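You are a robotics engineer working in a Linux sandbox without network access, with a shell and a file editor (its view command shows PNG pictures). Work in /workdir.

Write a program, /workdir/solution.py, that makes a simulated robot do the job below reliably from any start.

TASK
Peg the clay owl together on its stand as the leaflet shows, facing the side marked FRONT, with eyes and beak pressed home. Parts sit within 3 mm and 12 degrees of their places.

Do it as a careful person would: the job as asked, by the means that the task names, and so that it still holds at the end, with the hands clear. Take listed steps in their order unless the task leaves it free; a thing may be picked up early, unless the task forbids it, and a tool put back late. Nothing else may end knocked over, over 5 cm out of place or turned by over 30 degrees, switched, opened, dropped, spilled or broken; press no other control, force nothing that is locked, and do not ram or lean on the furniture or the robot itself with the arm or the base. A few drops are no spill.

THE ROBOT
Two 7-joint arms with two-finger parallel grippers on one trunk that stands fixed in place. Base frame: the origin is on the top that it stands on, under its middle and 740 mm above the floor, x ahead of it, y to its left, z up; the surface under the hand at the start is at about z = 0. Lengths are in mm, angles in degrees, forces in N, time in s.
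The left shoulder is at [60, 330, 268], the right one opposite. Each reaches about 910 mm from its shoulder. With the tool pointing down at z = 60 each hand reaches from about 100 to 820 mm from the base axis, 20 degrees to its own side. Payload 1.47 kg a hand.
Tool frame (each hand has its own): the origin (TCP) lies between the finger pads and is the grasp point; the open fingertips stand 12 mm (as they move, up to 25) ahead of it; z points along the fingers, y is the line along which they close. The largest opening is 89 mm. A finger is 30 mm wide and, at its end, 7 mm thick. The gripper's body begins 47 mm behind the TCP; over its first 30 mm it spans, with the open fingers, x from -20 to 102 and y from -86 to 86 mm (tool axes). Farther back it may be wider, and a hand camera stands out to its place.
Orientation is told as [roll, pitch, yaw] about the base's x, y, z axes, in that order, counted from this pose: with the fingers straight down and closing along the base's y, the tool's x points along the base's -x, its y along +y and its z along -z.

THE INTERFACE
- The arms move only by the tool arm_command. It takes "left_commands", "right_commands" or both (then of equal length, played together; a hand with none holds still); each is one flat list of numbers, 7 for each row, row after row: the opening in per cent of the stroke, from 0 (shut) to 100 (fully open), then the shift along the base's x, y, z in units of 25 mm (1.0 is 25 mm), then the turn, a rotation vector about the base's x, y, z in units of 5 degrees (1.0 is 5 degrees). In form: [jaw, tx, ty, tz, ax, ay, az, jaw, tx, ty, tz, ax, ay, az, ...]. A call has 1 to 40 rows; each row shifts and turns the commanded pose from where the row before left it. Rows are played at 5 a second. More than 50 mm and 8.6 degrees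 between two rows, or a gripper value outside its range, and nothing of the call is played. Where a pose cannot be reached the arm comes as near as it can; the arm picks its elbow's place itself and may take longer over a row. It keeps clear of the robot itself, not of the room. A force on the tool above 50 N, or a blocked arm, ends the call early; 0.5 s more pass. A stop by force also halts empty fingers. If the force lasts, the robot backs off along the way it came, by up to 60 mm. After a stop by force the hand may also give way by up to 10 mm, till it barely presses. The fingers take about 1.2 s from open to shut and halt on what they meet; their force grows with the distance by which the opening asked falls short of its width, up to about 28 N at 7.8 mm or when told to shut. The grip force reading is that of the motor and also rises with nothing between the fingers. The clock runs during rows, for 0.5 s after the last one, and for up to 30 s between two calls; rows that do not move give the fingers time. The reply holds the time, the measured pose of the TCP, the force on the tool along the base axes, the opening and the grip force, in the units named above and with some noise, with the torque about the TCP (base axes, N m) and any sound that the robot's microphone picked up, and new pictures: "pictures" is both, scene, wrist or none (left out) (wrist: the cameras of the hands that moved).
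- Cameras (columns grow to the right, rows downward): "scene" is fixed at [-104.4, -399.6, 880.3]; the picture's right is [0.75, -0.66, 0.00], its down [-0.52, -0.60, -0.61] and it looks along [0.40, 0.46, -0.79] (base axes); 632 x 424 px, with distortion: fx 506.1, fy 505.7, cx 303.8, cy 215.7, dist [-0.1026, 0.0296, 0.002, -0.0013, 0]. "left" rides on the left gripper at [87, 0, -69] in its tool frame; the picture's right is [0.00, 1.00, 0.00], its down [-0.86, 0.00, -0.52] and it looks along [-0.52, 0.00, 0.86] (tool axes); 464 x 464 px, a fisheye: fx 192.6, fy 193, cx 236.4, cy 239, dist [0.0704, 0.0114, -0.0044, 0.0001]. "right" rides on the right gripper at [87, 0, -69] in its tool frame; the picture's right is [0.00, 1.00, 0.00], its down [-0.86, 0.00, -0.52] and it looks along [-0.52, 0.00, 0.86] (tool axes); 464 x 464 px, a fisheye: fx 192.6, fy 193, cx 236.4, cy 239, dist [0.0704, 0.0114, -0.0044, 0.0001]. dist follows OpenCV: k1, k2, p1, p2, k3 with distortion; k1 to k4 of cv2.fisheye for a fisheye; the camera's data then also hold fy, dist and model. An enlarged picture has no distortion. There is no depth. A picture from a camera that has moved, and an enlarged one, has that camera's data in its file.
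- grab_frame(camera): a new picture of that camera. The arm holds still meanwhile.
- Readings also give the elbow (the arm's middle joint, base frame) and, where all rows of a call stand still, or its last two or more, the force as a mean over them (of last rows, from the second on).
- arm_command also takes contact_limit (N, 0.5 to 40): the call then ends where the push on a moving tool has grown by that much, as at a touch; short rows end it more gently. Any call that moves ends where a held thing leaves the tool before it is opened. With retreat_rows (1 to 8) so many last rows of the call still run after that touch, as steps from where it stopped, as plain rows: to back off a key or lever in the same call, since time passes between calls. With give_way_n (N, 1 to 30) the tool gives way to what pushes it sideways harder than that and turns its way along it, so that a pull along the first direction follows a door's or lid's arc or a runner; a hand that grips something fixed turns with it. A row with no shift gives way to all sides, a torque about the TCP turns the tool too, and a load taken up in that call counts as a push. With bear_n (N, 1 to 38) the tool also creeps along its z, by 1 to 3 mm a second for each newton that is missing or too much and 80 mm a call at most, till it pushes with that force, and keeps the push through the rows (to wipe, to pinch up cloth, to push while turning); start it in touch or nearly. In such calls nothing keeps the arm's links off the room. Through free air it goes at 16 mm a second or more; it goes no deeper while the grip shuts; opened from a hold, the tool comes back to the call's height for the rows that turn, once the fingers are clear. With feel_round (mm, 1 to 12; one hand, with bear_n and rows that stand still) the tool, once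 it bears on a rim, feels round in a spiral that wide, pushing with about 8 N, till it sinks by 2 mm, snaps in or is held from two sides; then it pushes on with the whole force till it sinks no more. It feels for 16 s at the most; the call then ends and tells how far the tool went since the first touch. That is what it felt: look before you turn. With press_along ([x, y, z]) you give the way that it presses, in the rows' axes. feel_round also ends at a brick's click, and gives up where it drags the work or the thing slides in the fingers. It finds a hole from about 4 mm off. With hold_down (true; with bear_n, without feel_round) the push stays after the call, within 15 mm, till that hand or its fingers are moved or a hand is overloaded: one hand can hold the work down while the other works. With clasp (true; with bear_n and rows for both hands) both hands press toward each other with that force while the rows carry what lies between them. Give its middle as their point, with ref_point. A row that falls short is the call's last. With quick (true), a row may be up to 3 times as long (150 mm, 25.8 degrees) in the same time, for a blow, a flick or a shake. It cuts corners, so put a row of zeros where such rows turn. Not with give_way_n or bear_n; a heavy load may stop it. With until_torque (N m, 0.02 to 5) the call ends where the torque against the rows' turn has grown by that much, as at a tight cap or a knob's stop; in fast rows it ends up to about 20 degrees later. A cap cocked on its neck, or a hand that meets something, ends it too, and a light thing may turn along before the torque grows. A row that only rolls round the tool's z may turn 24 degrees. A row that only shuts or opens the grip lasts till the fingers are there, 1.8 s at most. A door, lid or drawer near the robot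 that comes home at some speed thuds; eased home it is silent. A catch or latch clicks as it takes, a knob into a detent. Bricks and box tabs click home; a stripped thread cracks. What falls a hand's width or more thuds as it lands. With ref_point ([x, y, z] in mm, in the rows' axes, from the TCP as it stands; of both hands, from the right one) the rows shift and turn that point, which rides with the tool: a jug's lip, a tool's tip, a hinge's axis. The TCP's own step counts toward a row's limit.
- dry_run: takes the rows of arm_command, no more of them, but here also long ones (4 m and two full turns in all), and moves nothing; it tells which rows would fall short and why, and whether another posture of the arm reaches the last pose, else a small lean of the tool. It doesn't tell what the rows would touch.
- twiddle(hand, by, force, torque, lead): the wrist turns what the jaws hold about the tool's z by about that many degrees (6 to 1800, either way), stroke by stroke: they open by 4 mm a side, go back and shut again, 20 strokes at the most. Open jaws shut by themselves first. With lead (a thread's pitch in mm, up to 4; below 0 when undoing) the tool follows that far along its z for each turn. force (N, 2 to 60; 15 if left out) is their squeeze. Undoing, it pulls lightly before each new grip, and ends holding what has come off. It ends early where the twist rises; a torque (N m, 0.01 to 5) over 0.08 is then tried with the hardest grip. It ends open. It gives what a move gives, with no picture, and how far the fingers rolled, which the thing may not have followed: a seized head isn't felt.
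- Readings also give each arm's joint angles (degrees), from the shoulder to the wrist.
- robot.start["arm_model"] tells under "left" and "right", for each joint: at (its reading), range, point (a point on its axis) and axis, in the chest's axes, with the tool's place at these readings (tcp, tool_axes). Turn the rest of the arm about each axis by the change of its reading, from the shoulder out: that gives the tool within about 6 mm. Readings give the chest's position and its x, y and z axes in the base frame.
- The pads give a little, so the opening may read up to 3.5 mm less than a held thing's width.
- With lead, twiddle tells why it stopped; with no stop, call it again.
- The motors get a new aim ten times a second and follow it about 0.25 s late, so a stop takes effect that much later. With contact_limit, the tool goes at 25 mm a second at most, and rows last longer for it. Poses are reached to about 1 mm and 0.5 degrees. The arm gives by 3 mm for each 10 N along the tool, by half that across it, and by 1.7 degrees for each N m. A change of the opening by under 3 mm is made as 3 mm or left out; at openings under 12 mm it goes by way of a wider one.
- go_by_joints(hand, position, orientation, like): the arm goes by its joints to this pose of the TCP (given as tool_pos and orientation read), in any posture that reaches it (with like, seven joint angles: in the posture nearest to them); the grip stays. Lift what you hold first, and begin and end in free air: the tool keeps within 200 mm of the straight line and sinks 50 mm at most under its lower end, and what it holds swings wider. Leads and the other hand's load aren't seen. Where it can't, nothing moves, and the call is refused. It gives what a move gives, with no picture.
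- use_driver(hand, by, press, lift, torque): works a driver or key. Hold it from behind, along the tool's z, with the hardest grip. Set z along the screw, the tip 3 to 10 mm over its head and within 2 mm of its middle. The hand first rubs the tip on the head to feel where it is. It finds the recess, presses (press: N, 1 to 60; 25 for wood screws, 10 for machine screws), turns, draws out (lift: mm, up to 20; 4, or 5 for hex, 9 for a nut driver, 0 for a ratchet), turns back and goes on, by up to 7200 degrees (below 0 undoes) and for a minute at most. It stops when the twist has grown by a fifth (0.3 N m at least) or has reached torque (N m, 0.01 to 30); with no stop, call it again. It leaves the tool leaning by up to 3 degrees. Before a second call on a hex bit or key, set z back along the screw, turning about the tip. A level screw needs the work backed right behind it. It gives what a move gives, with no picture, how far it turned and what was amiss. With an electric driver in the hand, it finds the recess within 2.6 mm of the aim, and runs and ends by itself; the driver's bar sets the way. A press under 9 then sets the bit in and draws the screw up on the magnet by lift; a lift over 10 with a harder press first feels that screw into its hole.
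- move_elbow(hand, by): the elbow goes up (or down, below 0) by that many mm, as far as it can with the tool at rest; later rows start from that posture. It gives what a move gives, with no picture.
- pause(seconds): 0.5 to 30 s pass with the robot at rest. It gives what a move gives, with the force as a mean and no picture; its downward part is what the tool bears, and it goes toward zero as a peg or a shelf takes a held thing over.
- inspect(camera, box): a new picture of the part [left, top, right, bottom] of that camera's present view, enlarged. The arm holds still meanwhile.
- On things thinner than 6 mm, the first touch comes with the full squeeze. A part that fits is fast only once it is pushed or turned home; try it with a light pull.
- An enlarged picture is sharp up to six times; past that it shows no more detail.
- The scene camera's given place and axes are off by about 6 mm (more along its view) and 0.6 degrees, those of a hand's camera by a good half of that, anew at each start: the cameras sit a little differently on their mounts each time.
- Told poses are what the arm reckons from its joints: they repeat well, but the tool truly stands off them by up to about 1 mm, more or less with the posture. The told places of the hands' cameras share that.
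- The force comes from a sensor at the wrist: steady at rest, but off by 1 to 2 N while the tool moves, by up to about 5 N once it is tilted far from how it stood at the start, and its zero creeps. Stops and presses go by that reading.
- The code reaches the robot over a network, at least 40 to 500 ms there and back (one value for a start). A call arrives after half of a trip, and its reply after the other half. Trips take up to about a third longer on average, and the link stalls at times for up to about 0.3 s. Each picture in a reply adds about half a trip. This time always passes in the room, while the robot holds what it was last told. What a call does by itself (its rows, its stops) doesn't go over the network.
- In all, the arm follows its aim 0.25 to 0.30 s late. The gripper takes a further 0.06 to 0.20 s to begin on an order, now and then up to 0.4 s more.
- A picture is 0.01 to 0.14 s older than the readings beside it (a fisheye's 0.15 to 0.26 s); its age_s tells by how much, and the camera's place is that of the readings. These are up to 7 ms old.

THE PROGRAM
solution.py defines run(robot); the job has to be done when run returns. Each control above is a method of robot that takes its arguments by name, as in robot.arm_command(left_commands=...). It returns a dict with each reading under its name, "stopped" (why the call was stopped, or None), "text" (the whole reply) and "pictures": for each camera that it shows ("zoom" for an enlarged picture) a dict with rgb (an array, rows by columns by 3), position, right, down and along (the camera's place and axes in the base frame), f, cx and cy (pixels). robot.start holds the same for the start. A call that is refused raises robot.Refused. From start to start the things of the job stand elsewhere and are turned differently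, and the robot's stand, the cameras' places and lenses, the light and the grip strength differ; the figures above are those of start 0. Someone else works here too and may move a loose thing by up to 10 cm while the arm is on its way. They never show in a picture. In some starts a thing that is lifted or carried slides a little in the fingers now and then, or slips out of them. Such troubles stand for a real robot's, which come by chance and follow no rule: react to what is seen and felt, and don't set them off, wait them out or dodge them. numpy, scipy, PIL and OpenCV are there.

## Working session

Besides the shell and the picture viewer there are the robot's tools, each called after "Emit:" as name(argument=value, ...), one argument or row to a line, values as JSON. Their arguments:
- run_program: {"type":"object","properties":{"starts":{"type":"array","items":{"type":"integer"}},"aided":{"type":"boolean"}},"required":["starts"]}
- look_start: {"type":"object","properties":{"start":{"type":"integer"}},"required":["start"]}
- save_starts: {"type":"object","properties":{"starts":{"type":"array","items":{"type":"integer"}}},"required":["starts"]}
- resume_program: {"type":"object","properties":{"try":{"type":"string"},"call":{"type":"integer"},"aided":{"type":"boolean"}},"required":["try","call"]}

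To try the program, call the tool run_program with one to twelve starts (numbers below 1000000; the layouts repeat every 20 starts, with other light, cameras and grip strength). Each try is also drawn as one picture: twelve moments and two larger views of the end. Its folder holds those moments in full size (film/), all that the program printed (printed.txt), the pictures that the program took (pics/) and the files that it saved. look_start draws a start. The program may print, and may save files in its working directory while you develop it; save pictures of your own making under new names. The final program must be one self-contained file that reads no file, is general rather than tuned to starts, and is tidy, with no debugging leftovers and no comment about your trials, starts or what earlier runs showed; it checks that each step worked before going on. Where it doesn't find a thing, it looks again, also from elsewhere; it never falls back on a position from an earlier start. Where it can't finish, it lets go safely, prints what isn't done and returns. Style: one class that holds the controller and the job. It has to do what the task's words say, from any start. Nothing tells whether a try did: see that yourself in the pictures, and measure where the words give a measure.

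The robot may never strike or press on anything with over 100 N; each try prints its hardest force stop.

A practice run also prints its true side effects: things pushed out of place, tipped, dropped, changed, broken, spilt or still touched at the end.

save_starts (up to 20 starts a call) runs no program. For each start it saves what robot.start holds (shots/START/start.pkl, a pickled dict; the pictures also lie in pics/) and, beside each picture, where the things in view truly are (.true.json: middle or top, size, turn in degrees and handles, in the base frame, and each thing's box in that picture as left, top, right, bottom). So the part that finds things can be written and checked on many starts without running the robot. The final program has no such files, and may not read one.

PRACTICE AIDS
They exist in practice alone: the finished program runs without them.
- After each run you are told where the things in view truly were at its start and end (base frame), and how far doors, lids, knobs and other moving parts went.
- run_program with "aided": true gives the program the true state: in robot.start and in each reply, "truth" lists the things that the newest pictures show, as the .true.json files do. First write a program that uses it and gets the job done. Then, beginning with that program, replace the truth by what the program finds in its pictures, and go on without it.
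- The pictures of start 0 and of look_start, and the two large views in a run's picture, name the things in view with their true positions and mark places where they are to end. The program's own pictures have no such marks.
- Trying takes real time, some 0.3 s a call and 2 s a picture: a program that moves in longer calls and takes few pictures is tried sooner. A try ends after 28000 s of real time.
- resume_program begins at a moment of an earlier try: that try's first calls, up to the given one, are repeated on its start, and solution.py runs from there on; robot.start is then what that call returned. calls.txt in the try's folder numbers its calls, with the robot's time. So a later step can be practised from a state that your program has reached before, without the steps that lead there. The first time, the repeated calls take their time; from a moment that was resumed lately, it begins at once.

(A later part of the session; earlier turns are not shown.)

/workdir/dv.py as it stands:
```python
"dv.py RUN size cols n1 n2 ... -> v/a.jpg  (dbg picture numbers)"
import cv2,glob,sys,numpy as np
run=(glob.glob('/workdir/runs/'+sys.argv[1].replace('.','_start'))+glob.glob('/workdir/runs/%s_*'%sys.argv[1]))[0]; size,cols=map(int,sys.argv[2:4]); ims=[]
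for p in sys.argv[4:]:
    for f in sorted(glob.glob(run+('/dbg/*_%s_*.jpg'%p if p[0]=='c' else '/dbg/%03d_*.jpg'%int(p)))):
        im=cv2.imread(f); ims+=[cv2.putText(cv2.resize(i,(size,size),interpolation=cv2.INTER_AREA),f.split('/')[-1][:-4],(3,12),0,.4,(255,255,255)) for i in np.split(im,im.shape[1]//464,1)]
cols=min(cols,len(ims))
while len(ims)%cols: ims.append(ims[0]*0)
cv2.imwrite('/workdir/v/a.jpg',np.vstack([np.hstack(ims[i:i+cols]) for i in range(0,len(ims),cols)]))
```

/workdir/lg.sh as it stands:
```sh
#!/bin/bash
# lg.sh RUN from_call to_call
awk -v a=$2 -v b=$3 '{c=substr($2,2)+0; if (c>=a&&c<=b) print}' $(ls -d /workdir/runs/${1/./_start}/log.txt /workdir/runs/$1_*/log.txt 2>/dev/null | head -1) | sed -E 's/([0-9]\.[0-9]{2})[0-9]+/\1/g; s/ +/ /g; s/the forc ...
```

```bash
cd /workdir && sed -n 370,730p src/i_handling.py
```

```text
        shift = apply(thing.T, before) - apply(tool, 20 * Z)
        if there and norm(shift) < 3.5 and differ(thing.shape, thing.T, access.T) < 5:
            tare = self.load(hand)
            if self.close_on(hand, thing, shifted(hover, shift), shifted(tool, shift)):
                self.unplug(hand, hover, tare)
        self.move(hand, hover, step=8)
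        self.move(hand, stage, rest=2)
        if self.holds(hand):
            self.refit(thing, [self.close_up(hand, thing)], (0.5, 2.5))
        else:
            self.forget(thing)

    def shove(self, thing):
        """Pushes a part into the open with shut fingers; tells whether there was a way to."""
        plan = self.plan_shove(thing)
        if not plan:
            return False
        hand, (end, start, hover, stage) = plan.hand, plan.way
        LOG("  SHOVE", thing.kind, hand, round(plan.cost, 1), middle_of(thing), (end - start)[:3, 3], start[:3, 1], start[:3, 2])  #DEV
        self.set_jaws(hand, 0)
        if self.approach(hand, plan.way):
            if self.unmoved(self.frame(hand)) and self.move(hand, start, step=3, contact_limit=5):
                self.move(hand, end, step=4, contact_limit=5)
                self.shift(hand, 5 * unit((start - end)[:3, 3]), 24 * Z, step=4, contact_limit=10)
            self.move(hand, [hover, stage], step=10, rest=1)
            self.forget(thing)
        self.set_jaws(hand, STROKE)
        return True

    def offer(self, hand, way):
        """Holds the part out, low and beside the stand, where the other hand can follow a way in this tool's axes."""
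        self.map_obstacles()
        other, facing = OTHER[hand], turn_onto(Z - way[0][:3, 2], SIDE[hand] * Y)
        angles = self.random.uniform(-1, 1, (500, 3)) * (180, 25, 45)
        turns = Rotation.from_euler("yxz", angles, degrees=True).as_matrix()
        places = self.random.uniform((200, -220, 110), (480, 220, 330), (500, 3))
        poses = np.array([pose(place, R @ facing) for place, R in zip(places, turns)])
        costs = places[:, 2] / 60 + 4 * ramp(norm((places - self.named("stand").T[:3, 3])[:, :2]), 160, 80)
        for whose, T in ((hand, np.eye(4)), (other, way[0]), (other, way[2])):
            joints, which = postures(whose, poses @ T, 18, 18, 40)
            if not len(joints):
                return False
            ease = np.bincount(which, np.exp(-self.strain(whose, joints, other=UPRIGHT)), len(poses))
            poses, costs = poses[ease > 0], costs[ease > 0] - np.log(ease[ease > 0])
        best = np.argsort(costs)[:12]
        self.make_way(other, None)
        return bool(self.go_to_any({hand: (poses[best], costs[best])}))

    def pass_over(self, hand, grasp, access):
        """Passes the held part to the other hand, which takes it with the given grasp."""
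        thing, other = self.held[hand], OTHER[hand]
        self.set_jaws(other, access.opening)
        if not self.offer(hand, thing.grip @ access.way) or not self.holds(hand):
            return
        self.meeting, way = True, thing.T @ access.way
        if self.approach(other, way):
            if (self.holds(hand) and self.refit(thing, [self.close_up(h, thing) for h in HANDS], (1.5, 6))
                    and parting(thing.shape, new_grasp(access.way[0], grasp.width), self.hold_of(hand))):
                way = thing.T @ access.way
                self.close_on(other, thing, way[1], way[0])
            self.move(other, way[1], step=5)
            self.move(other, way[2], rest=2)
            if self.holds(other):
                self.refit(thing, [self.close_up(other, thing)], (0.4, 2))
        self.meeting = False

    def let_go(self, hand, access):
        """Opens the jaws and draws the hand back."""
        self.held[hand] = None
        self.set_jaws(hand, access.opening)
        self.shift(hand, (access.way[1] - access.way[0])[:3, 3], step=5)
        self.move(hand, access.way[2], rest=2)

    def lay(self, hand, step=None):
        """Lays the held part down at a free place, so that it can be taken from there for a step."""
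        self.map_obstacles()
        thing, shape, hold, found = self.held[hand], self.held[hand].shape, self.hold_of(hand), []
        attitudes = [(turn(X * tilt), 3 * k) for k, tilt in enumerate(shape.rests)]
        attitudes += [(TOOL_DOWN @ turn(Y * lean) @ thing.grip[:3, :3], 20) for lean in (0, -35, 35)]
        for i, place in enumerate(self.free_places(thing)[:30]):
            poses, costs = zip(*[(T, above + cost) for R, cost in attitudes for above in (0.7, 3, 7, 15, 30)
                                 for T in twins_of(shape, laid(shape, place, turn(Z * 137.5 * i) @ R, above))])
            access = self.access(hand, hold, new_site(shape, poses, self.solids_near(poses[0], thing), costs), 70, True)
            if access:
                plan = step and self.plan(new_thing(thing.kind, shifted(access.T, -Z * lowest(shape, access.T))), step)
                found.append((access.cost + (plan.cost if plan else 60 if step else 0), access))
                if min(cost for cost, _ in found) < 10 + 3 * len(found):
                    break
        LOG("  lay", [round(cost) for cost, _ in found])  #DEV
        self.layings += 1
        for _, access in sorted(found, key=lambda f: f[0]):
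            if self.holds(hand) and self.approach(hand, access.way):
                self.move(hand, access.way[0], step=3, contact_limit=5)
                self.let_go(hand, access)
                self.forget(thing)

    # ------------------------------------------------------------ putting the owl together

    def line_up(self, hand, step, home, access):
        """Brings the held part just over its seat, as both hands' cameras show them; tells whether it is there."""
        thing, seat, other = self.held[hand], self.seat_of(step), OTHER[hand]
        mouth = apply(seat, Z * (step.slide if step.slide > 12 else 0))
        way = straight(access.way[1], access.way[0]) + straight(access.way[0], access.way[2], 30)
        track = follow(hand, self.joints(hand), way)[:, 0]
        self.set_jaws(other, STROKE)
        size, views = 2 * thing.shape.reach + 45, []
        for attempt in range(4):
            keys = [mouth + seat[:3, 2] * out for out in (6, 0.5, 1, 3, 12)] + [middle_of(thing)]
            middle = (mouth + middle_of(thing)) / 2
            views = [self.zoom(other, middle, size)] if views else []
            if self.aim(keys, 2 * views + [self.camera(hand)], [other], (20, 32, 45), 230, thing, track):
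                views.append(self.zoom(other, middle, size))
            if not self.holds(hand) or not self.refit(thing, views + [self.close_up(hand, thing)],
                                                      (1, 2) if attempt else (1.5, 6), self.named(step.carrier)):
                return False
            tool = self.seat_of(step) @ home @ inverse(thing.grip)
            width, solids = round(self.width(hand)), self.solids_near(seat, thing)
            gap = gaps(hand_points(width, width + 3, True), shifted(tool, seat[:3, 2]), solids)[0]
            ready = self.seat_of(step) @ pose(Z * (step.slide + 3.5), home[:3, :3])
            LOG("  off", *misfit(thing.shape, thing.T, ready), "gap %.1f" % gap)  #DEV
            if gap < -0.6 or apart(tool, access.way[0])[1] > 12:
                return False
            lined_up = attempt and apart(thing.T, ready)[0] < 3 and apart(thing.T, ready)[1] < 5
            self.move(hand, ready @ inverse(thing.grip), step=4, rest=2, contact_limit=8)
            if lined_up:
                return True
        return False

    def push(self, hand, direction, travel, force):
        """Pushes so far along a direction, or till a force is reached; then takes the load off the arm."""
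        goal = shifted(self.tool(hand), direction * travel)
        if self.move(hand, goal, step=2 if force < 10 else 1.2, contact_limit=force):
            lag = (goal - self.tool(hand))[:3, 3] @ direction
            if lag > 1:
                self.shift(hand, -direction * (lag - 0.5))

    def push_home(self, hand, thing):
        """Pushes on a tight part with growing force, till it is heard to snap in."""
        for force in (20, 30, 39):
            if not self.snapped:
                self.push(hand, -thing.T[:3, 2], 3 + 0.6 * force, force)
                LOG("  home", force, self.reply[hand + "_force"], self.width(hand))  #DEV

    def offset(self, thing, step):
        return misfit(thing.shape, thing.T, self.seat_of(step))[0]

    def feel_in(self, hand, step, short):
        """Slides the held part into its seat; where it catches, the sideways force tells where to try next."""
        thing, axes = self.held[hand], self.seat_of(step)[:3, :3]
        out, odds, force = axes[:, 2], np.exp(-norm(MISSES) / 0.8), 5
        for _ in range(9):
            self.push(hand, -out, self.offset(thing, step)[2] - short + force / 6, force)
            off, free = self.offset(thing, step), self.force(hand)
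            LOG("  push", force, off, free, self.width(hand))  #DEV
            if off[2] < short + (3.5 if step.tight else 1) or force > 15 or not self.holds(hand):
                break
            self.shift(hand, -2 * out, step=1, rest=2, contact_limit=15)
            lean, way = (self.force(hand) - free) @ axes, MISSES - off[:2]
            LOG("  lean", lean, self.reply[hand + "_wrist_torque"]); SHOW("push", [self.zoom(OTHER[hand], middle_of(thing), 90)], [thing])  #DEV
            if self.offset(thing, step)[2] < off[2] - 1.5 and lean[2] < 1.2:
                continue
            if off[2] < step.slide - step.taper - 2:
                force += 6
                back, aside = 3, np.clip(0.15 * lean[:2], -0.6, 0.6)
            else:
                odds *= ramp(norm(way), 0.2, 1.2) * (1 + 0.9 * unit(way) @ lean[:2] / max(norm(lean[:2]), 2.5)) ** 2
                chances = (norm(MISSES[:, None] - MISSES) < 0.55) @ odds
                back, aside = max(step.slide + 4 - off[2], 4), way[chances.argmax()]
            self.shift(hand, back * out, axes[:, :2] @ aside, step=3, rest=1, contact_limit=15)

    def insert(self, hand, step, access):
        """Sets the held part into its seat and lets go, or comes back out with it."""
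        thing, home = self.held[hand], inverse(self.seat_of(step)) @ access.T
        if not self.approach(hand, access.way):
            return
        self.snapped = False
        lined_up = self.holds(hand) and self.line_up(hand, step, home, access)
        if lined_up:
            self.feel_in(hand, step, home[2, 3])
        if not lined_up or self.offset(thing, step)[2] > min(step.slide - step.taper - 2, 20):
            self.shift(hand, self.seat_of(step)[:3, 2] * max(step.slide + 3.5 - self.offset(thing, step)[2], 0), step=4)
            self.move(hand, access.way[1], step=5)
            self.move(hand, access.way[2], rest=1)
            return
        if step.tight:
            self.push_home(hand, thing)
        self.let_go(hand, access)
        thing.snapped = self.snapped
        middle, size = middle_of(thing), 2 * thing.shape.reach + 45
        self.check(thing, step, [self.zoom(h, middle, size) for h in HANDS if self.sees(h, middle, [])])

    def sits(self, thing, step):
        """Whether a part, as last seen, is in a step's seat, home or not."""
        if thing.kind != step.kind or not self.named(step.carrier):
            return False
        off, turned = misfit(thing.shape, thing.T, self.seat_of(step))
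        return norm(off[:2]) < 2.8 and turned < 11 and -3 < off[2] < step.slide - 3

    def check(self, thing, step, views=()):
        """Looks whether a part is in its seat; if not, it has to be found anew."""
        size = 2 * thing.shape.reach + 45
        for count in (2, 3):
            views = self.look_round(middle_of(thing), size, count, views, heights=(20, 40), but=thing)
            found = self.refit(thing, views, (1.5, 4), self.named(step.carrier))
            LOG("  SEATED" if found else "  UNSEEN", thing.kind, *misfit(thing.shape, thing.T, self.seat_of(step)))  #DEV
            if found and self.sits(thing, step):
                thing.step = step
                if step.tight and self.is_home(step):
                    thing.T = self.seat_of(step)
                return
            views = ()
        self.forget(thing)

    def press(self, thing):
        """Presses a seated part home with the shut fingers."""
        self.map_obstacles()
        site, proud = self.lying_site(thing), self.offset(thing, thing.step)[2]
        site.outs = 12 * site.poses[:, :3, 2]
        plan = self.best_grasp(presses(thing.shape), [site], HANDS, 45)
        LOG("  PRESS", plan and (plan.hand, round(plan.cost, 1), plan.accesses[0].way[0][:3, 2]))  #DEV
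        if plan:
            hand, way, self.snapped = plan.hand, plan.accesses[0].way, False
            self.set_jaws(hand, 0)
            if self.approach(hand, way):
                self.push(hand, -thing.T[:3, 2], proud + 19, 8)
                if thing.step.tight:
                    self.push_home(hand, thing)
                self.move(hand, way[1], step=4)
                self.move(hand, way[2], rest=1)
                thing.snapped |= self.snapped
            self.set_jaws(hand, STROKE)

    def straighten(self, thing):
        """Grips a part that sits on the post, turns it straight in its play and pushes it down."""
        self.map_obstacles()
        plan = self.best_grasp(grasps(thing.shape, thing.T), [self.lying_site(thing)], HANDS, 30)
        LOG("  STRAIGHTEN", thing.kind, plan and (plan.hand, round(plan.cost, 1)))  #DEV
        if plan:
            hand, access = plan.hand, plan.accesses[0]
            self.set_jaws(hand, access.opening)
            if self.approach(hand, access.way):
                if self.close_on(hand, thing, access.way[1], access.way[0]):
                    yaw = turn_vector(self.seat_of(thing.step)[:3, :3] @ thing.T[:3, :3].T) * Z
                    turned = nudged(thing.T, np.r_[0, 0, 0, yaw])
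                    self.move(hand, turned @ inverse(thing.grip), rest=2, contact_limit=15)
                    self.push(hand, -Z, self.offset(thing, thing.step)[2] + 2, 12)
                self.let_go(hand, access)

    def fetch(self, step):
        """Tries to pick up a part for a step, or else to get it into the open; tells whether there was a way to."""
        self.gather()
        parts = [t for t in self.things if t.kind == step.kind and t.step is None]
        plans = [(plan, thing) for thing in parts if (plan := self.plan(thing, step))]
        plan, thing = min(plans, key=lambda p: p[0].cost, default=(None, None))
        if (not plan or plan.risk > SHOVING_COST * (1 + self.shovings / 4)) and any(map(self.shove, parts)):
            self.shovings += 1
            return True
        if plan:
            LOG("PLAN", step.kind, plan.hand, plan.how, round(plan.cost, 1), middle_of(thing), "tilts", [angle_between(a.way[0][:3, 2], -Z).round() for a in plan.accesses[::-1]], "origin", inverse(plan.grasp.tool)[:3, 3], plan.grasp.width)  #DEV
            self.take(plan.hand, thing, plan.accesses[-1])
            return True
        for thing in parts:
            self.forget(thing)
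        return False

    def deliver(self, hand, step):
        """Takes the held part to its seat, or to the other hand if that gets there better, or else to the table."""
        self.map_obstacles()
        shape, hold, seat = self.held[hand].shape, self.hold_of(hand), self.seat_site(self.held[hand], step)
        access = self.access(hand, hold, seat, UTMOST_COST, True)
        taker = self.best_grasp(grasps(shape, self.seat_of(step)), [passing_site(shape, hold), seat], [OTHER[hand]],
                                access.cost - PASSING_COST if access else UTMOST_COST)
        LOG("  deliver", hand, access and (round(access.cost, 1), access.way[0][:3, 2]), taker and ("PASS", round(taker.cost, 1)))  #DEV
        if taker:
            self.pass_over(hand, taker.grasp, taker.accesses[0])
        elif access:
            self.insert(hand, step, access)
        else:
            self.lay(hand, step)

    def seated(self, step):
        return next((thing for thing in self.things if thing.step is step), None)

    def is_home(self, step):
        thing = self.seated(step)
        if not thing or not self.named(step.carrier):
            return False
        proud = self.offset(thing, step)[2]
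        if step.tight:
            return thing.snapped and proud < 2.5 or thing.pressed > 1 and proud < 1.2
        return proud < (2.5 if thing.pressed else 1.3)

    def do_step(self, step):
        """Works at a step till its part is seen to be home; tells whether it is."""
        self.setbacks, self.layings, self.shovings = [], 0, 0
        for _ in range(24):
            thing, hand = self.seated(step), next((hand for hand in HANDS if self.holds(hand)), None)
            if self.is_home(step) or not self.named(step.carrier):
                break
            if thing:
                (self.straighten if thing.shape.bulky else self.press)(thing)
                thing.pressed += 1
                self.check(thing, step)
            elif hand:
                self.deliver(hand, step)
            elif not self.fetch(step):
                break
        return self.is_home(step)

    def review(self):
        """Turns the head straight and looks the whole owl over; tells whether all parts are home."""
        neck = next(step for step in STEPS if step.kind == "head")
        for _ in range(2):
            head = self.seated(neck)
            if head and misfit(head.shape, head.T, self.seat_of(neck))[1] > 2.5:
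                self.straighten(head)
                self.check(head, neck)
        views = self.look_round(apply(self.named("stand").T, 95 * Z), 170, 4, heights=(20, 35))
        for step in STEPS:
            if self.seated(step) and self.named(step.carrier):
                self.check(self.seated(step), step, views)
        self.gather()
        return all(self.is_home(step) for step in STEPS)

    def assemble(self):
        """Goes through the leaflet's steps, as far as they are not done; tells whether the owl is whole."""
        self.oriented = self.oriented or self.get_bearings()
        return self.oriented and all(self.do_step(step) for step in STEPS) and self.review()

    def leave(self):
        """Empties the hands and takes them clear; tells whether that worked."""
        self.setbacks = []
        for hand in HANDS:
            if self.holds(hand):
                self.lay(hand)
        self.map_obstacles()
        return all([self.make_way(hand, None) and not self.holds(hand) for hand in HANDS])

    def attempt(self, phase):
        """Runs a phase of the job; a refused call or another fault ends it as not done."""
        self.meeting = False
        try:
            return phase()
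        except Exception as fault:
            LOG(traceback.format_exc())  #DEV
            print(f"Interrupted by {fault!r}")
            return False

    def build(self):
        for phase in (self.assemble, self.leave):
            for _ in range(4):
                if self.attempt(phase):
                    break
        left = [step.kind for step in STEPS if not self.is_home(step)]
        print("Not done: " + ", ".join(left) if left else "The owl is pegged together.")


def run(robot):
    OwlBuilder(robot).build()
```

```bash
cd /workdir && ./lg.sh 027.303 250 330 200; cat runs/027_start303/printed.txt | tail -5; sed -n 250,330p runs/027_start303/calls.txt | cut -c1-110 | head -30
```

```text
 554 c253 refit tail 2 [(0.96, 157), (0.83, 115)] [ 0.07 0.24 -0.11] 0.46
 554 c253 SEATED tail [-0.39 0.09 -0.06] 0.24
 554 c253 ==== STEP 3 body clock 557.4
 555 c253 PLAN body left direct 1.2 [463.09 293.09 32.86] tilts [30.0, 30.0] origin [-14.5 -0. 35.07] 54
 565 c260 refit body 1 [(0.95, 328)] [0.21 0.09 0.05] 0.28
 568 c262 down [ 0.45 0.57 -0.4 ] [0.6, 0.7, 0.8]
 569 c263 width 53.7 [0.4, 1.0, 1.3] 23.2
 574 c266 STOP stopped in row 4 (left hand): the held thing left the tool; the commanded pose is now the 
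 574 c266 LOST body 0.0
 574 c266 forget body
 574 c266 forget body
 588 c275 spots [(array([595., 202., 27.]), 'grey', 1174, 2), (array([ 307., -321., 25.]), 'grey', 412, 2), (array([ 250., -251., 17.]), 'grey', 265, 2), (array([ 336., -263., 19.]), 'grey', 161, 2), 
 596 c279 examine [594.61 201.5 26.59] grey 1174 2 ('body', 0.89, array([589.02, 192.37, 27.91]), 104, 0.2)
 596 c279 dots [] []
 603 c282 dots [0.34] []
 607 c282 forget body
 607 c282 ==== STEP 3 body clock 620.6
 624 c291 spots [(array([592., 204., 26.]), 'grey', 1200, 2), (array([ -40., -353., 10.]), 'grey', 120, 1), (array([ 307., -321., 23.]), 'grey', 469, 2), (array([ 336., -266., 21.]), 'grey', 236, 2), 
 633 c295 examine [591.64 203.52 25.85] grey 1200 2 ('body', 0.94, array([589.19, 192.19, 27.58]), 104, -0.1)
 633 c295 dots [0.31] []
 637 c295 forget body
 637 c295 ==== STEP 3 body clock 653.2
 651 c303 spots [(array([597., 201., 25.]), 'grey', 1242, 2), (array([ 307., -321., 24.]), 'grey', 425, 2), (array([ 251., -251., 17.]), 'grey', 238, 2), (array([ 336., -264., 21.]), 'grey', 157, 2), 
 658 c307 examine [597.23 201.28 24.59] grey 1242 2 ('body', 0.88, array([589.25, 192.3 , 27.51]), 104, -0.2)
 658 c307 dots [] []
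 663 c309 dots [] [0.33]
 667 c309 forget body
 667 c309 ==== STEP 3 body clock 683.9
 684 c317 spots [(array([589., 205., 31.]), 'grey', 1125, 2), (array([ 307., -320., 27.]), 'grey', 467, 2), (array([ 250., -251., 14.]), 'grey', 272, 2), (array([ 336., -266., 23.]), 'grey', 233, 2), 
 691 c321 examine [588.63 205.05 30.55] grey 1125 2 ('body', 0.9, array([589.27, 191.63, 27.16]), 104, -0.5)
 691 c321 dots [-0.08] []
 693 c323 dots [-0.08] []
 697 c325 dots [-0.08 0.21] []
 701 c325 forget body
 711 c328 END {'arm_command': [183, 491.7], 'inspect': [100, 64.6], 'grab_frame': [29, 19.1], 'dry_run': [10, 2.6], 'pause': [6, 7.2]} clock 735.8
Not done: body, wing, wing, head, eye, eye, beak, tuft, tuft
250 555.9 s arm_command
251 557.4 s arm_command
252 557.6 s inspect
253 558.0 s inspect
254 561.0 s arm_command
255 563.8 s arm_command
256 568.4 s arm_command
257 568.6 s dry_run
258 568.8 s grab_frame
259 572.6 s arm_command
260 572.8 s inspect
261 574.7 s pause
262 577.9 s arm_command
263 579.8 s arm_command
264 581.6 s arm_command
265 583.0 s arm_command
266 585.2 s pause
267 588.1 s arm_command
268 588.4 s grab_frame
269 590.4 s arm_command
270 590.6 s grab_frame
271 593.4 s arm_command
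272 598.5 s arm_command
273 598.8 s grab_frame
274 601.0 s arm_command
275 601.3 s grab_frame
276 605.3 s arm_command
277 605.5 s inspect
278 609.8 s arm_command
279 610.1 s inspect
```

```bash
cd /workdir && cat src/g_grasps.py
```

```text
# ---------------------------------------------------------------- grasps

STROKE = 88.8
LEAST_GAP = 0.7
FLIGHT_FLOOR = 62.0
PASSING_COST, LAYING_COST, SHOVING_COST, UTMOST_COST = 6.0, 19.0, 18.0, 32.0
ALOFT = pose(5000 * Z)
UPRIGHT = np.zeros(7)
JOINT_EFFORT = np.array([1.3, 1.3, 1, 1, 0.8, 0.8, 0.6])
CAMERA_TURNS = np.array([spin(Z * roll) @ spin(-X * nod) for roll in range(0, 360, 45) for nod in (0, 28)])
MISSES = np.array(list(product(np.arange(-4, 4.1, 0.25), repeat=2)))
PAD_PLACES = np.array(list(product((0, -5, 5, -8.5, 8.5, -10.5, 10.5, -12, 12, -13.2, 13.2),
                                   (3, 4, 5, 6.5, 8.5, 12, 18))))  # aside from a pad's middle, and back from its tip


def effort(a, b):
    """What it costs an arm to go from one posture to another."""
    return norm((a - b) * JOINT_EFFORT) / 60


def fingertip(opening):
    return knuckle(opening)[1] + 60.8


@lru_cache(None)
def hand_points(shut, opened, fine):
    """Points on the hand as it opens from one width to another, each with the room that it is to keep."""
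    out = []
    for i, part in enumerate(hand_pieces(shut)[:2] + hand_pieces(opened)):
        points = surface(part.points, 2.5 if i < 4 else 6.0) if fine else part.points
        out.append(np.c_[points, 4 * ramp(points[:, 2], 5, -40)])
    return np.concatenate(out)


def gaps(points, poses, solids):
    """For each of some poses, the least room that points keep from the table and the solids, up to 4 mm."""
    poses = np.reshape(poses, (-1, 4, 4))
    world = points[:, :3] @ poses[:, :3, :3].transpose(0, 2, 1) + poses[:, None, :3, 3]
    gap, alive = np.minimum((world[..., 2] - points[:, 3]).min(1), 4), np.zeros(2 * len(poses))
    for T, part in ((T, part) for T, pieces in solids for part in pieces):
        if (gap > -0.7).sum() < 0.7 * len(alive):
            alive = np.flatnonzero(gap > -0.7)
            if not len(alive):
                break
            cloud = np.ascontiguousarray(world[alive].reshape(-1, 3).T)
            low, high = cloud.min(1), cloud.max(1)
        centre, half = apply(T, part.middle), np.abs(T[:3, :3]) @ part.half + 8
        if (centre + half > low).all() and (centre - half < high).all():
            near = np.flatnonzero(np.abs(cloud[2] - centre[2]) < half[2])
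            near = near[(np.abs(cloud[0, near] - centre[0]) < half[0]) & (np.abs(cloud[1, near] - centre[1]) < half[1])]
            if len(near):
                room = piece_distance(part, (cloud[:, near].T - T[:3, 3]) @ T[:3, :3]) - points[near % len(points), 3]
                np.minimum.at(gap, alive[near // len(points)], room)
    return gap


def sight_cost(tool, point, solids):
    """What it costs that something stands between a hand's camera and a point, given in the tool's axes."""
    line = np.linspace((87, 0, -69), point, 30)[:24]
    return 4 * ramp(gaps(np.c_[line, np.full(24, 5)], tool, solids)[0], 4, -2)


def gap_cost(gap):
    return np.where(gap < LEAST_GAP, np.inf, 1.3 * np.maximum(2.5 - gap, 0) ** 2)


def new_grasp(tool, width, cost=0.0, play=3, slack=0.0):
    """A hold on a part: the tool's pose in the part's axes, and the width between the pads.

    The jaws must open by play to free the part; by slack the hand may come closer to things than else."""
    return Record(tool=tool, width=round(width), cost=cost, bound=cost, key=tool.tobytes(), play=play, slack=slack)


def proper_pinches(shape, up):
    """Pinches by a part's grips: (middle, line through the contacts, closing axis, dislike)."""
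    for middle, axis, dislike in shape.grips:
        slope = 90 - angle_between(axis, up)
        for slant in (0,) if not 4 < abs(slope) < 50 else (0, slope / 2, np.clip(slope, -30, 30)):
            yield middle, axis, turn(unit(np.cross(up, axis)) * slant) @ axis, dislike + 0.15 * abs(slant)


def makeshift_pinches(shape, up):
    """Level pinches from any side, in which a part may turn somewhat."""
    for closing in ring(1, 0, 24)[:12] @ turn_onto(up, Z):
        along = shape.skin @ closing
        a, b = (shape.skin[side * along > (side * along).max() - 0.4].mean(0) for side in (1, -1))
        yield (a + b) / 2, unit(a - b), closing, 6 + 0.2 * angle_between(a - b, closing)


def grasps(shape, T, pinches=proper_pinches):
    """Ways to hold a part that lies at T, the best first."""
    up, out = T[2, :3], []
    for middle, axis, closing, dislike in pinches(shape, up):
        skin = shape.skin - middle
        across = np.abs(skin @ closing)
        half = across[norm(np.cross(skin, axis)) < 3].max(initial=1)
        skin, across = skin[across > half - 0.5], across[across > half - 0.5]
        for sign, lean in product((1, -1) if shape.twins or abs(up[2]) < 0.98 else (1,), range(0, 360, 10)):
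            R = turn_onto(Y, closing) @ turn(Y * lean) @ np.diag([sign, sign, 1])
            tilt = angle_between(R[:, 2], -up)
            if tilt > 92:
                continue
            x, z = (skin @ R[:, ::2]).T[:, None] + (PAD_PLACES * [1, -1]).T[..., None]
            widths = 2 * (across * ((np.abs(x) < 15.7) & (z < 0.5) & (z > -40))).max(1)
            edges = np.abs(PAD_PLACES) * [-1, 1] + [15.2, 0] - np.abs(half * axis @ R[:, ::2])
            edges /= 2 if shape.bulky else 1
            costs = (dislike + (tilt / 45) ** 2 + (R[:, 0] @ up < -0.3)
                     + (0.3 * np.maximum(7 - edges, 0) ** 2 + 0.02 * np.abs(PAD_PLACES)).sum(1))
            for (aside, depth), width, cost in zip(PAD_PLACES, widths, costs):
                if 0 < width < 2 * half + 2.8:
                    out.append(new_grasp(pose(middle - R @ (aside, 0, fingertip(width) - depth), R), width, cost))
    for width in {g.width for g in out}:
        same = [g for g in out if g.width == width]
        for g, cost in zip(same, gap_cost(gaps(hand_points(width, width + 5, False), [T @ g.tool for g in same], []))):
            g.bound = g.cost + cost
    return sorted((g for g in out if g.bound < np.inf), key=lambda g: g.bound)


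def twins_of(shape, T):
    count = shape.twins or 24
    return np.array([T @ spin(Z * 360 * k / count) for k in range(count)])


def presses(shape):
    """Ways to set the shut fingers just over a part's top, with their tips or an edge."""
    tip, top = fingertip(0), shape.hull[shape.hull[:, 2].argmax()] * (0, shape.twins == 1, 1) + 2.5 * Z
    touches = {180: (0, 0, tip), 90: (15.2, 0, tip - 7), -90: (-15.2, 0, tip - 7)}
    turns = product(range(0, 360, 30) if shape.twins else (0,), touches)
    return [new_grasp(pose(top) @ spin(Z * roll) @ spin(Y * lean) @ inverse(pose(touches[lean])), 0)
            for roll, lean in turns]


def shoves(shape, T, way):
    """Tool poses that set the shut fingers low behind a part at T, to push it along a level way; and their costs."""
    hull, hand = apply(T, shape.hull), hand_points(0, 0, True)[:, :3]
    middle, (bottom, top) = apply(T, shape.pieces[0].middle), np.percentile(hull[:, 2], (0, 100))
    leans = [0 * Z] + [tilt * axis for tilt in (20, 35, 50, 65) for axis in ring(1, 0, 8)]
    for lean, roll in product(leans, range(0, 360, 90)):
        R = turn(Z * np.degrees(np.arctan2(way[1], way[0]))) @ turn(lean) @ turn(Z * roll) @ TOOL_DOWN
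        points = hand @ R.T
        heights = points[:, 2] - points[:, 2].min() + max(bottom, 0) + 2.5
        tips = points[heights < max(bottom, 0) + 10]
        place = middle - (tips.min(0) + tips.max(0)) / 2
        place[2] = heights[0] - points[0, 2]
        place += way * ((hull @ way).min() - ((points[heights < top + 3] + place) @ way).max() - 4)
        yield pose(place, R), (norm(lean) / 45) ** 2 + 4 * (1 - abs(R[:, 1] @ way))


def bearings(block, part, theirs):
    """Ways to set the shut fingers over a peg block, clear of some balls, so that a pull at a point cannot tip it."""
    top, pads, out = block.pieces[-1], np.concatenate([pad.points for pad in hand_pieces(0)[:2]]), []
    ours, rims = hand_balls(0), np.outer((1, -1), block.pieces[0].half[:2])
    for share in product(np.linspace(-1, 1, 7), np.linspace(-1, 1, 13), [1]):
        place = top.middle + (top.half - (9, 9, 0)) * share
        x, y, _ = place - part
        lever = ((rims - place[:2]) / (rims - part[:2])).min()
        for heading, tilt, roll in product((0, -40, 40), (25, 40, 55), range(0, 360, 90)) if lever > 0.4 else ():
            R = turn(Z * (np.degrees(np.arctan2(y, x)) + heading)) @ turn(Y * tilt) @ turn(Z * roll) @ TOOL_DOWN
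            tips = pads @ R.T
            tool = pose(place + 2.5 * Z - tips[tips[:, 2] < tips[:, 2].min() + 0.5].mean(0), R)
            if ball_gap(theirs[:, :3], theirs[:, 3], apply(tool, ours[:, :3]), ours[:, 3]) > 6:
                out.append(new_grasp(tool, 0, 15 * ramp(lever, 0.9, 0.4) + (tilt / 45) ** 2))
    return sorted(out, key=lambda g: g.cost)


def new_site(shape, poses, solids, costs=0.0, outs=32 * Z, partner=None, play=5, stays=False):
    """A place of a part: its possible poses there, what stands round it, and each pose's cost and first shift out."""
    return Record(shape=shape, poses=np.array(poses), solids=solids, partner=partner, play=play, stays=stays,
                  costs=np.broadcast_to(costs, len(poses)), outs=np.broadcast_to(outs, (len(poses), 3)),
                  rough={}, checked={})


def passing_site(shape, partner):
    """A part in mid-air, while the other hand has a grasp on it."""
    solids = [(ALOFT @ partner.tool, hand_pieces(partner.width))]
    return new_site(shape, twins_of(shape, ALOFT), solids, partner=partner)


def parting(shape, grasp, partner):
    """The way, in a part's axes, on which a hand comes to it and leaves while the other hand is at it; or None."""
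    ours, theirs = (np.c_[apply(g.tool, hand_balls(g.width)[:, :3]), hand_balls(g.width)[:, 3]]
                    for g in (grasp, partner))
    rear = hand_balls(0)[:, 2] < -60
    for out in -grasp.tool[:3, 2], unit(partner.tool[:3, 2] - grasp.tool[:3, 2]), partner.tool[:3, 2]:
        lengths = np.array([0, 3, 7, 12, 20, 32, 50, 75, 100, 120, 140, 170, 200])
        centres = ours[:, :3] + lengths[:, None, None] * out
        clear = ball_gap(centres, ours[:, 3], theirs[:, :3], theirs[:, 3]) > 52 + shape.reach
        if not clear[-1] or min(ball_gap(centres[:, rear], ours[rear, 3], theirs[:, :3], theirs[:, 3]).min(),
                                ball_gap(centres, ours[:, 3], theirs[rear, :3], theirs[rear, 3]).min()) < 5:
            continue
        gap = 4
        for a, b, way in ((grasp, partner, out), (partner, grasp, -out)):
            passage = [shifted(ALOFT @ a.tool, way * length) for length in lengths[:7]]
            if gap > LEAST_GAP:
                wide, first = a.width + 10, int(a.slack > 0)
                to_hand = gaps(hand_points(a.width, wide, True), passage, passing_site(shape, b).solids).min()
                to_part = gaps(hand_points(wide, wide, True), passage[first:], [(ALOFT, shape.pieces)]).min()
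                gap = min(gap, to_hand - 1 + grasp.slack, to_part + a.slack)
        if gap > LEAST_GAP:
            way = np.array([shifted(grasp.tool, out * length) for length in (0, 32, lengths[clear.argmax()])])
            return Record(cost=float(gap_cost(gap)), opening=grasp.width + 10, way=way)
    return None


def rough_costs(site, options):
    """What each of some grasps costs at each pose of a site, going by the room round the corners of the hand."""
    fresh = [g for g in options if g.key not in site.rough]
    for width in {g.width for g in fresh}:
        same = [g for g in fresh if g.width == width]
        gap = gaps(hand_points(width, width + site.play, False), [site.poses @ g.tool for g in same], site.solids)
        for g, room in zip(same, gap.reshape(len(same), -1)):
            site.rough[g.key] = site.costs + gap_cost(room + g.slack)
    return [site.rough[g.key] for g in options]


def laid(shape, place, R, above):
    """The pose of a part that is so far over a place on the table."""
    T = pose((*place, 0), R) @ pose(-shape.middle)
    return shifted(T, Z * (above - lowest(shape, T)))


def misfit(shape, T, seat):
    """Where a part sits in its seat's axes, and by what angle it is turned from it."""
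    off = inverse(seat) @ nearest_twin(shape, T, seat)
    return off[:3, 3], angle_of(off)
```

```bash
cd /workdir && ls runs/027_start303 runs/027_start303/film | head -50; python3 dv.py 027.303 420 3 c279 c295 >/dev/null; cat src/d_shapes.py
```

```text
runs/027_start303:
calls.txt
dbg
film
film.png
log.txt
pics
printed.txt
solution.py
state0.pkl
state1.pkl
state2.pkl
state3.pkl
state_end.pkl

runs/027_start303/film:
00_0s.png
01_27s.png
02_63s.png
03_93s.png
04_130s.png
05_168s.png
06_224s.png
07_288s.png
08_369s.png
09_457s.png
10_605s.png
11_736s.png


def level(x, y, z, yaw=0.0):
    return pose((x, y, z), turn(Z * yaw))


def both_sides(points, colour):
    return [piece(points, colour), piece(points * [-1, 1, 1], colour)]


# A pegged part has its origin at the root of its peg, which points along -z and is widest along x.
# Body, head and stand have theirs at the foot of their axis, and their front toward -x.
FOOT_SEATS = [level(-35, 16 * s, 36.6, -90 - 20 * s) for s in (1, -1)]
TAIL_SEAT = level(34, 0, 36.6, 90)
WING_SEATS = [level(0, 14.5, 56, 180), level(0, -14.5, 56)]
EYE_SEATS = [pose((-19, 11.8 * s, 24.5), turn(-90 * Y)) for s in (1, -1)]
BEAK_SEAT = pose((-19, 0, 9.5), turn(-90 * Y))
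TUFT_SEATS = [level(0, 13.5 * s, 40, 90) for s in (1, -1)]
SLOT, BORE = oblong(8.4, 3.4), oblong(8.6, 8.6)
PEG = piece(stack(oblong, (8, 3, 2), (8, 3, -9.85), (5, 1, -12)), "wood")
PIN = piece(stack(ring, (2, 2), (2, -9.15), (0.8, -12)), "wood")
BREAST_DOTS = np.array([(-25.6, y, z) for z, row in ((18.3, [0]), (26.1, [-5.2, 5.2]), (34.5, [-10.5, 0, 10.5]),
                                                     (43, [-5.1, 5.1])) for y in row])

# grips: (middle, closing axis, dislike).  rests: turns about x in which a part lies on the table.
BY_PEG = ((0, 0, -6.7), X, 0)
SHAPES = {
    "foot": solid([piece(lump((0, 0.9, 3.9), (8.95, 11.1, 9.1), (2.64, 2.5), floor=0), "orange"),
                   piece(lump((0, -9.2, 2.9), (3.6, 7.65, 4.8), floor=0, count=300), "orange"),
                   *both_sides(lump((5.9, -9.3, 2.9), (3.6, 7.65, 4.8), turned=Z * 17.5, floor=0, count=300), "orange"),
                   PEG],
                  grips=[((0, 0, 5), X, 0), BY_PEG], rests=[39, 155, 168]),
    "tail": solid([piece(lump((0, 0, 13.15), (6.8, 5.9, 18.6), (2, 2.22), floor=0), "brown"),
                   *both_sides(lump((7.57, 0, 13.1), (6.8, 5.9, 18.6), (2, 2.22), Y * 16.75, 0), "brown"), PEG],
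                  twins=2, grips=[((0, 0, 22), X, 0), ((0, 0, 14), Y, 0), BY_PEG], rests=[92]),
    "wing": solid([piece(cut(lump((0, -16.55, -14.9), (17.5, 6.8, 22.6), (2.2, 2.2)), Y, -13.1), "brown"),
                   piece(lump((0, -7.6, 3), (11.5, 12.4, 6.05), (2.6, 2.8), floor=0), "brown"),
                   piece(cut(lump((0, -16.55, -32.4), (5.3, 4.1, 14.5), count=300), Y, -13.1), "brown"),
                   *both_sides(cut(lump((8.3, -16.55, -28.5), (5.3, 4.1, 14.5), turned=Y * 1.5, count=300), Y, -13.1),
                               "brown"), PEG],
                  grips=[((0, -7.6, 3), X, 0), ((0, -16.55, -15), X, 0), ((0, -18, -22), Y, 3), ((0, -8, 4.5), Z, 6)],
                  rests=[-65.5, 90]),
    "tuft": solid([piece(lump((0, 0, 1.9), (7.8, 6.2, 19.1), (1.8, 1.8), floor=0), "brown"), PEG],
                  twins=2, grips=[((0, 0, 7.5), X, 0), ((0, 0, 7.5), Y, 0), BY_PEG], rests=[95]),
    "beak": solid([piece(stack(ring, (6.8, 0), (6.45, 8.7), (0.85, 18.8)), "orange"), PIN],
                  twins=0, grips=[((0, 0, 8.3), X, 0), BY_PEG], rests=[92, 63, 119, 0]),
    "eye": solid([piece(stack(ring, (10.5, 0), (10.55, 8.1), (7.9, 10.2)), "grey"), PIN],
                 [mark(level(0, 0, 10.1), ring(4.8))],
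                 twins=0, grips=[((0, 0, 6), X, 0), BY_PEG], rests=[53, 180, 90, 0]),
    "body": solid([piece(cut(lump((0, 0, 28), (25.05, 27.05, 34), (2.7, 2.7), floor=0, count=1500), Z, 55.9), "grey"),
                   piece(stack(ring, (9.5, 50), (9.5, 65.5)), "grey")],
                  [mark(level(0, 0, 65.5), BORE), mark(spin(X * 180), BORE)]
                  + [mark(seat, SLOT) for seat in WING_SEATS],
                  grips=[((0, 0, 29), X, 1), ((0, 0, 29), Y, 0)], rests=[0, 90, -90]),
    "head": solid([piece(cut(cut(lump((0, 0, 20.5), (24, 28, 23.4), (3, 3), floor=0, count=1500), Z, 39.95), -X, 19),
                         "grey")],
                  [mark(spin(X * 180), BORE)] + [mark(seat, SLOT) for seat in TUFT_SEATS]
                  + [mark(seat, ring(2.3)) for seat in EYE_SEATS + [BEAK_SEAT]],
                  grips=[((0, 0, 20.5), Y, 0), ((2.5, 0, 20.5), X, 0)], rests=[0, 90, -90, 180]),
    "stand": solid([piece(stack(oblong, (150, 150, 0), (150, 150, 17.8), (146.5, 146.5, 20)), "grey"),
                    piece(stack(oblong, (8.05, 8.05, 25), (8.05, 8.05, 116.2), (2.95, 2.95, 121.2)), "grey"),
                    piece(cut(lump((0, 0, 28), (62, 62, 10), (2.5, 3)), Z, 36.6), None),
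                    piece(corners((-12, -97, 0), (12, 97, 3.5)), None),
                    piece(corners((-5, -92, 0), (5, 92, 7.5)), None)],
                   [mark(seat, SLOT) for seat in FOOT_SEATS + [TAIL_SEAT]]),
    "low block": solid([piece(corners((-47.5, -100, 0), (47.5, 100, 22)), "wood")], twins=2),
    "tall block": solid([piece(corners((-37.5, -50, 0), (37.5, 50, 4)), "wood"),
                         piece(corners((-4.7, -50, 0), (19.3, 50, 54)), "wood")],
                        [mark(level(2.8, y, 54, 90), SLOT) for y in (-28, 28)]),
    "leaflet": solid([piece(apply(pose((0, 0, 2), turn(Y * 28)), corners((0, -210, 0), (4, 210, 298))), "grey"),
                      piece(np.r_[corners((6, -210, 0), (193, 210, 3)), corners((140, -208, 255), (143, 208, 257))],
                            None)]),
}
FINGER_SIDES = solid([piece(corners((-1, -1, -1), (1, 1, 1)), None)],  # of the wide open hand, facing its camera
                     [mark(pose((15.2, y, 2.1), turn(Y * 90)), oblong(16, 5.2)) for y in (-48.95, 48.95)])
TRUNK = solid([piece(stack(ring, (51, 0), (51, 60)), None), piece(corners((-38, -36, 60), (38, 36, 90)), None),
               piece(corners((-115, -29, 86), (75, 29, 114)), None),
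               piece(np.r_[ring(18, 110, 12) + (-6, 0, 0), ring(18, 900, 12) + (-200, 0, 0)], None)]
              + [piece(stack(ring, (radius, 0), (radius, top)) + (60, y, 0), None)
                 for y in (-330, 330) for radius, top in ((66, 22), (50, 200))])
TRUNK_BOXES = [box(np.eye(4), (-115, -45, 0), (62, 45, 114)), box(np.eye(4), (0, -29, 86), (75, 29, 114)),
               box(pose((-6, 0, 110), turn(-Y * 13.8)), (-20, -20, 0), (20, 20, 900))]

# The leaflet's order.  Each part slides so far along its seat's z onto the thing that carries it.
STEPS = [Record(kind=kind, carrier=carrier, seat=seat, slide=slide, taper=2.5 if slide == 12 else 5,
                tight=kind in ("eye", "beak"))
         for kind, carrier, seats, slide in (
    ("foot", "stand", FOOT_SEATS, 12), ("tail", "stand", [TAIL_SEAT], 12), ("body", "stand", [level(0, 0, 36.6)], 84.6),
    ("wing", "body", WING_SEATS, 12), ("head", "stand", [level(0, 0, 102.1)], 19.1), ("eye", "head", EYE_SEATS, 12),
    ("beak", "head", [BEAK_SEAT], 12), ("tuft", "head", TUFT_SEATS, 12)) for seat in seats]
```

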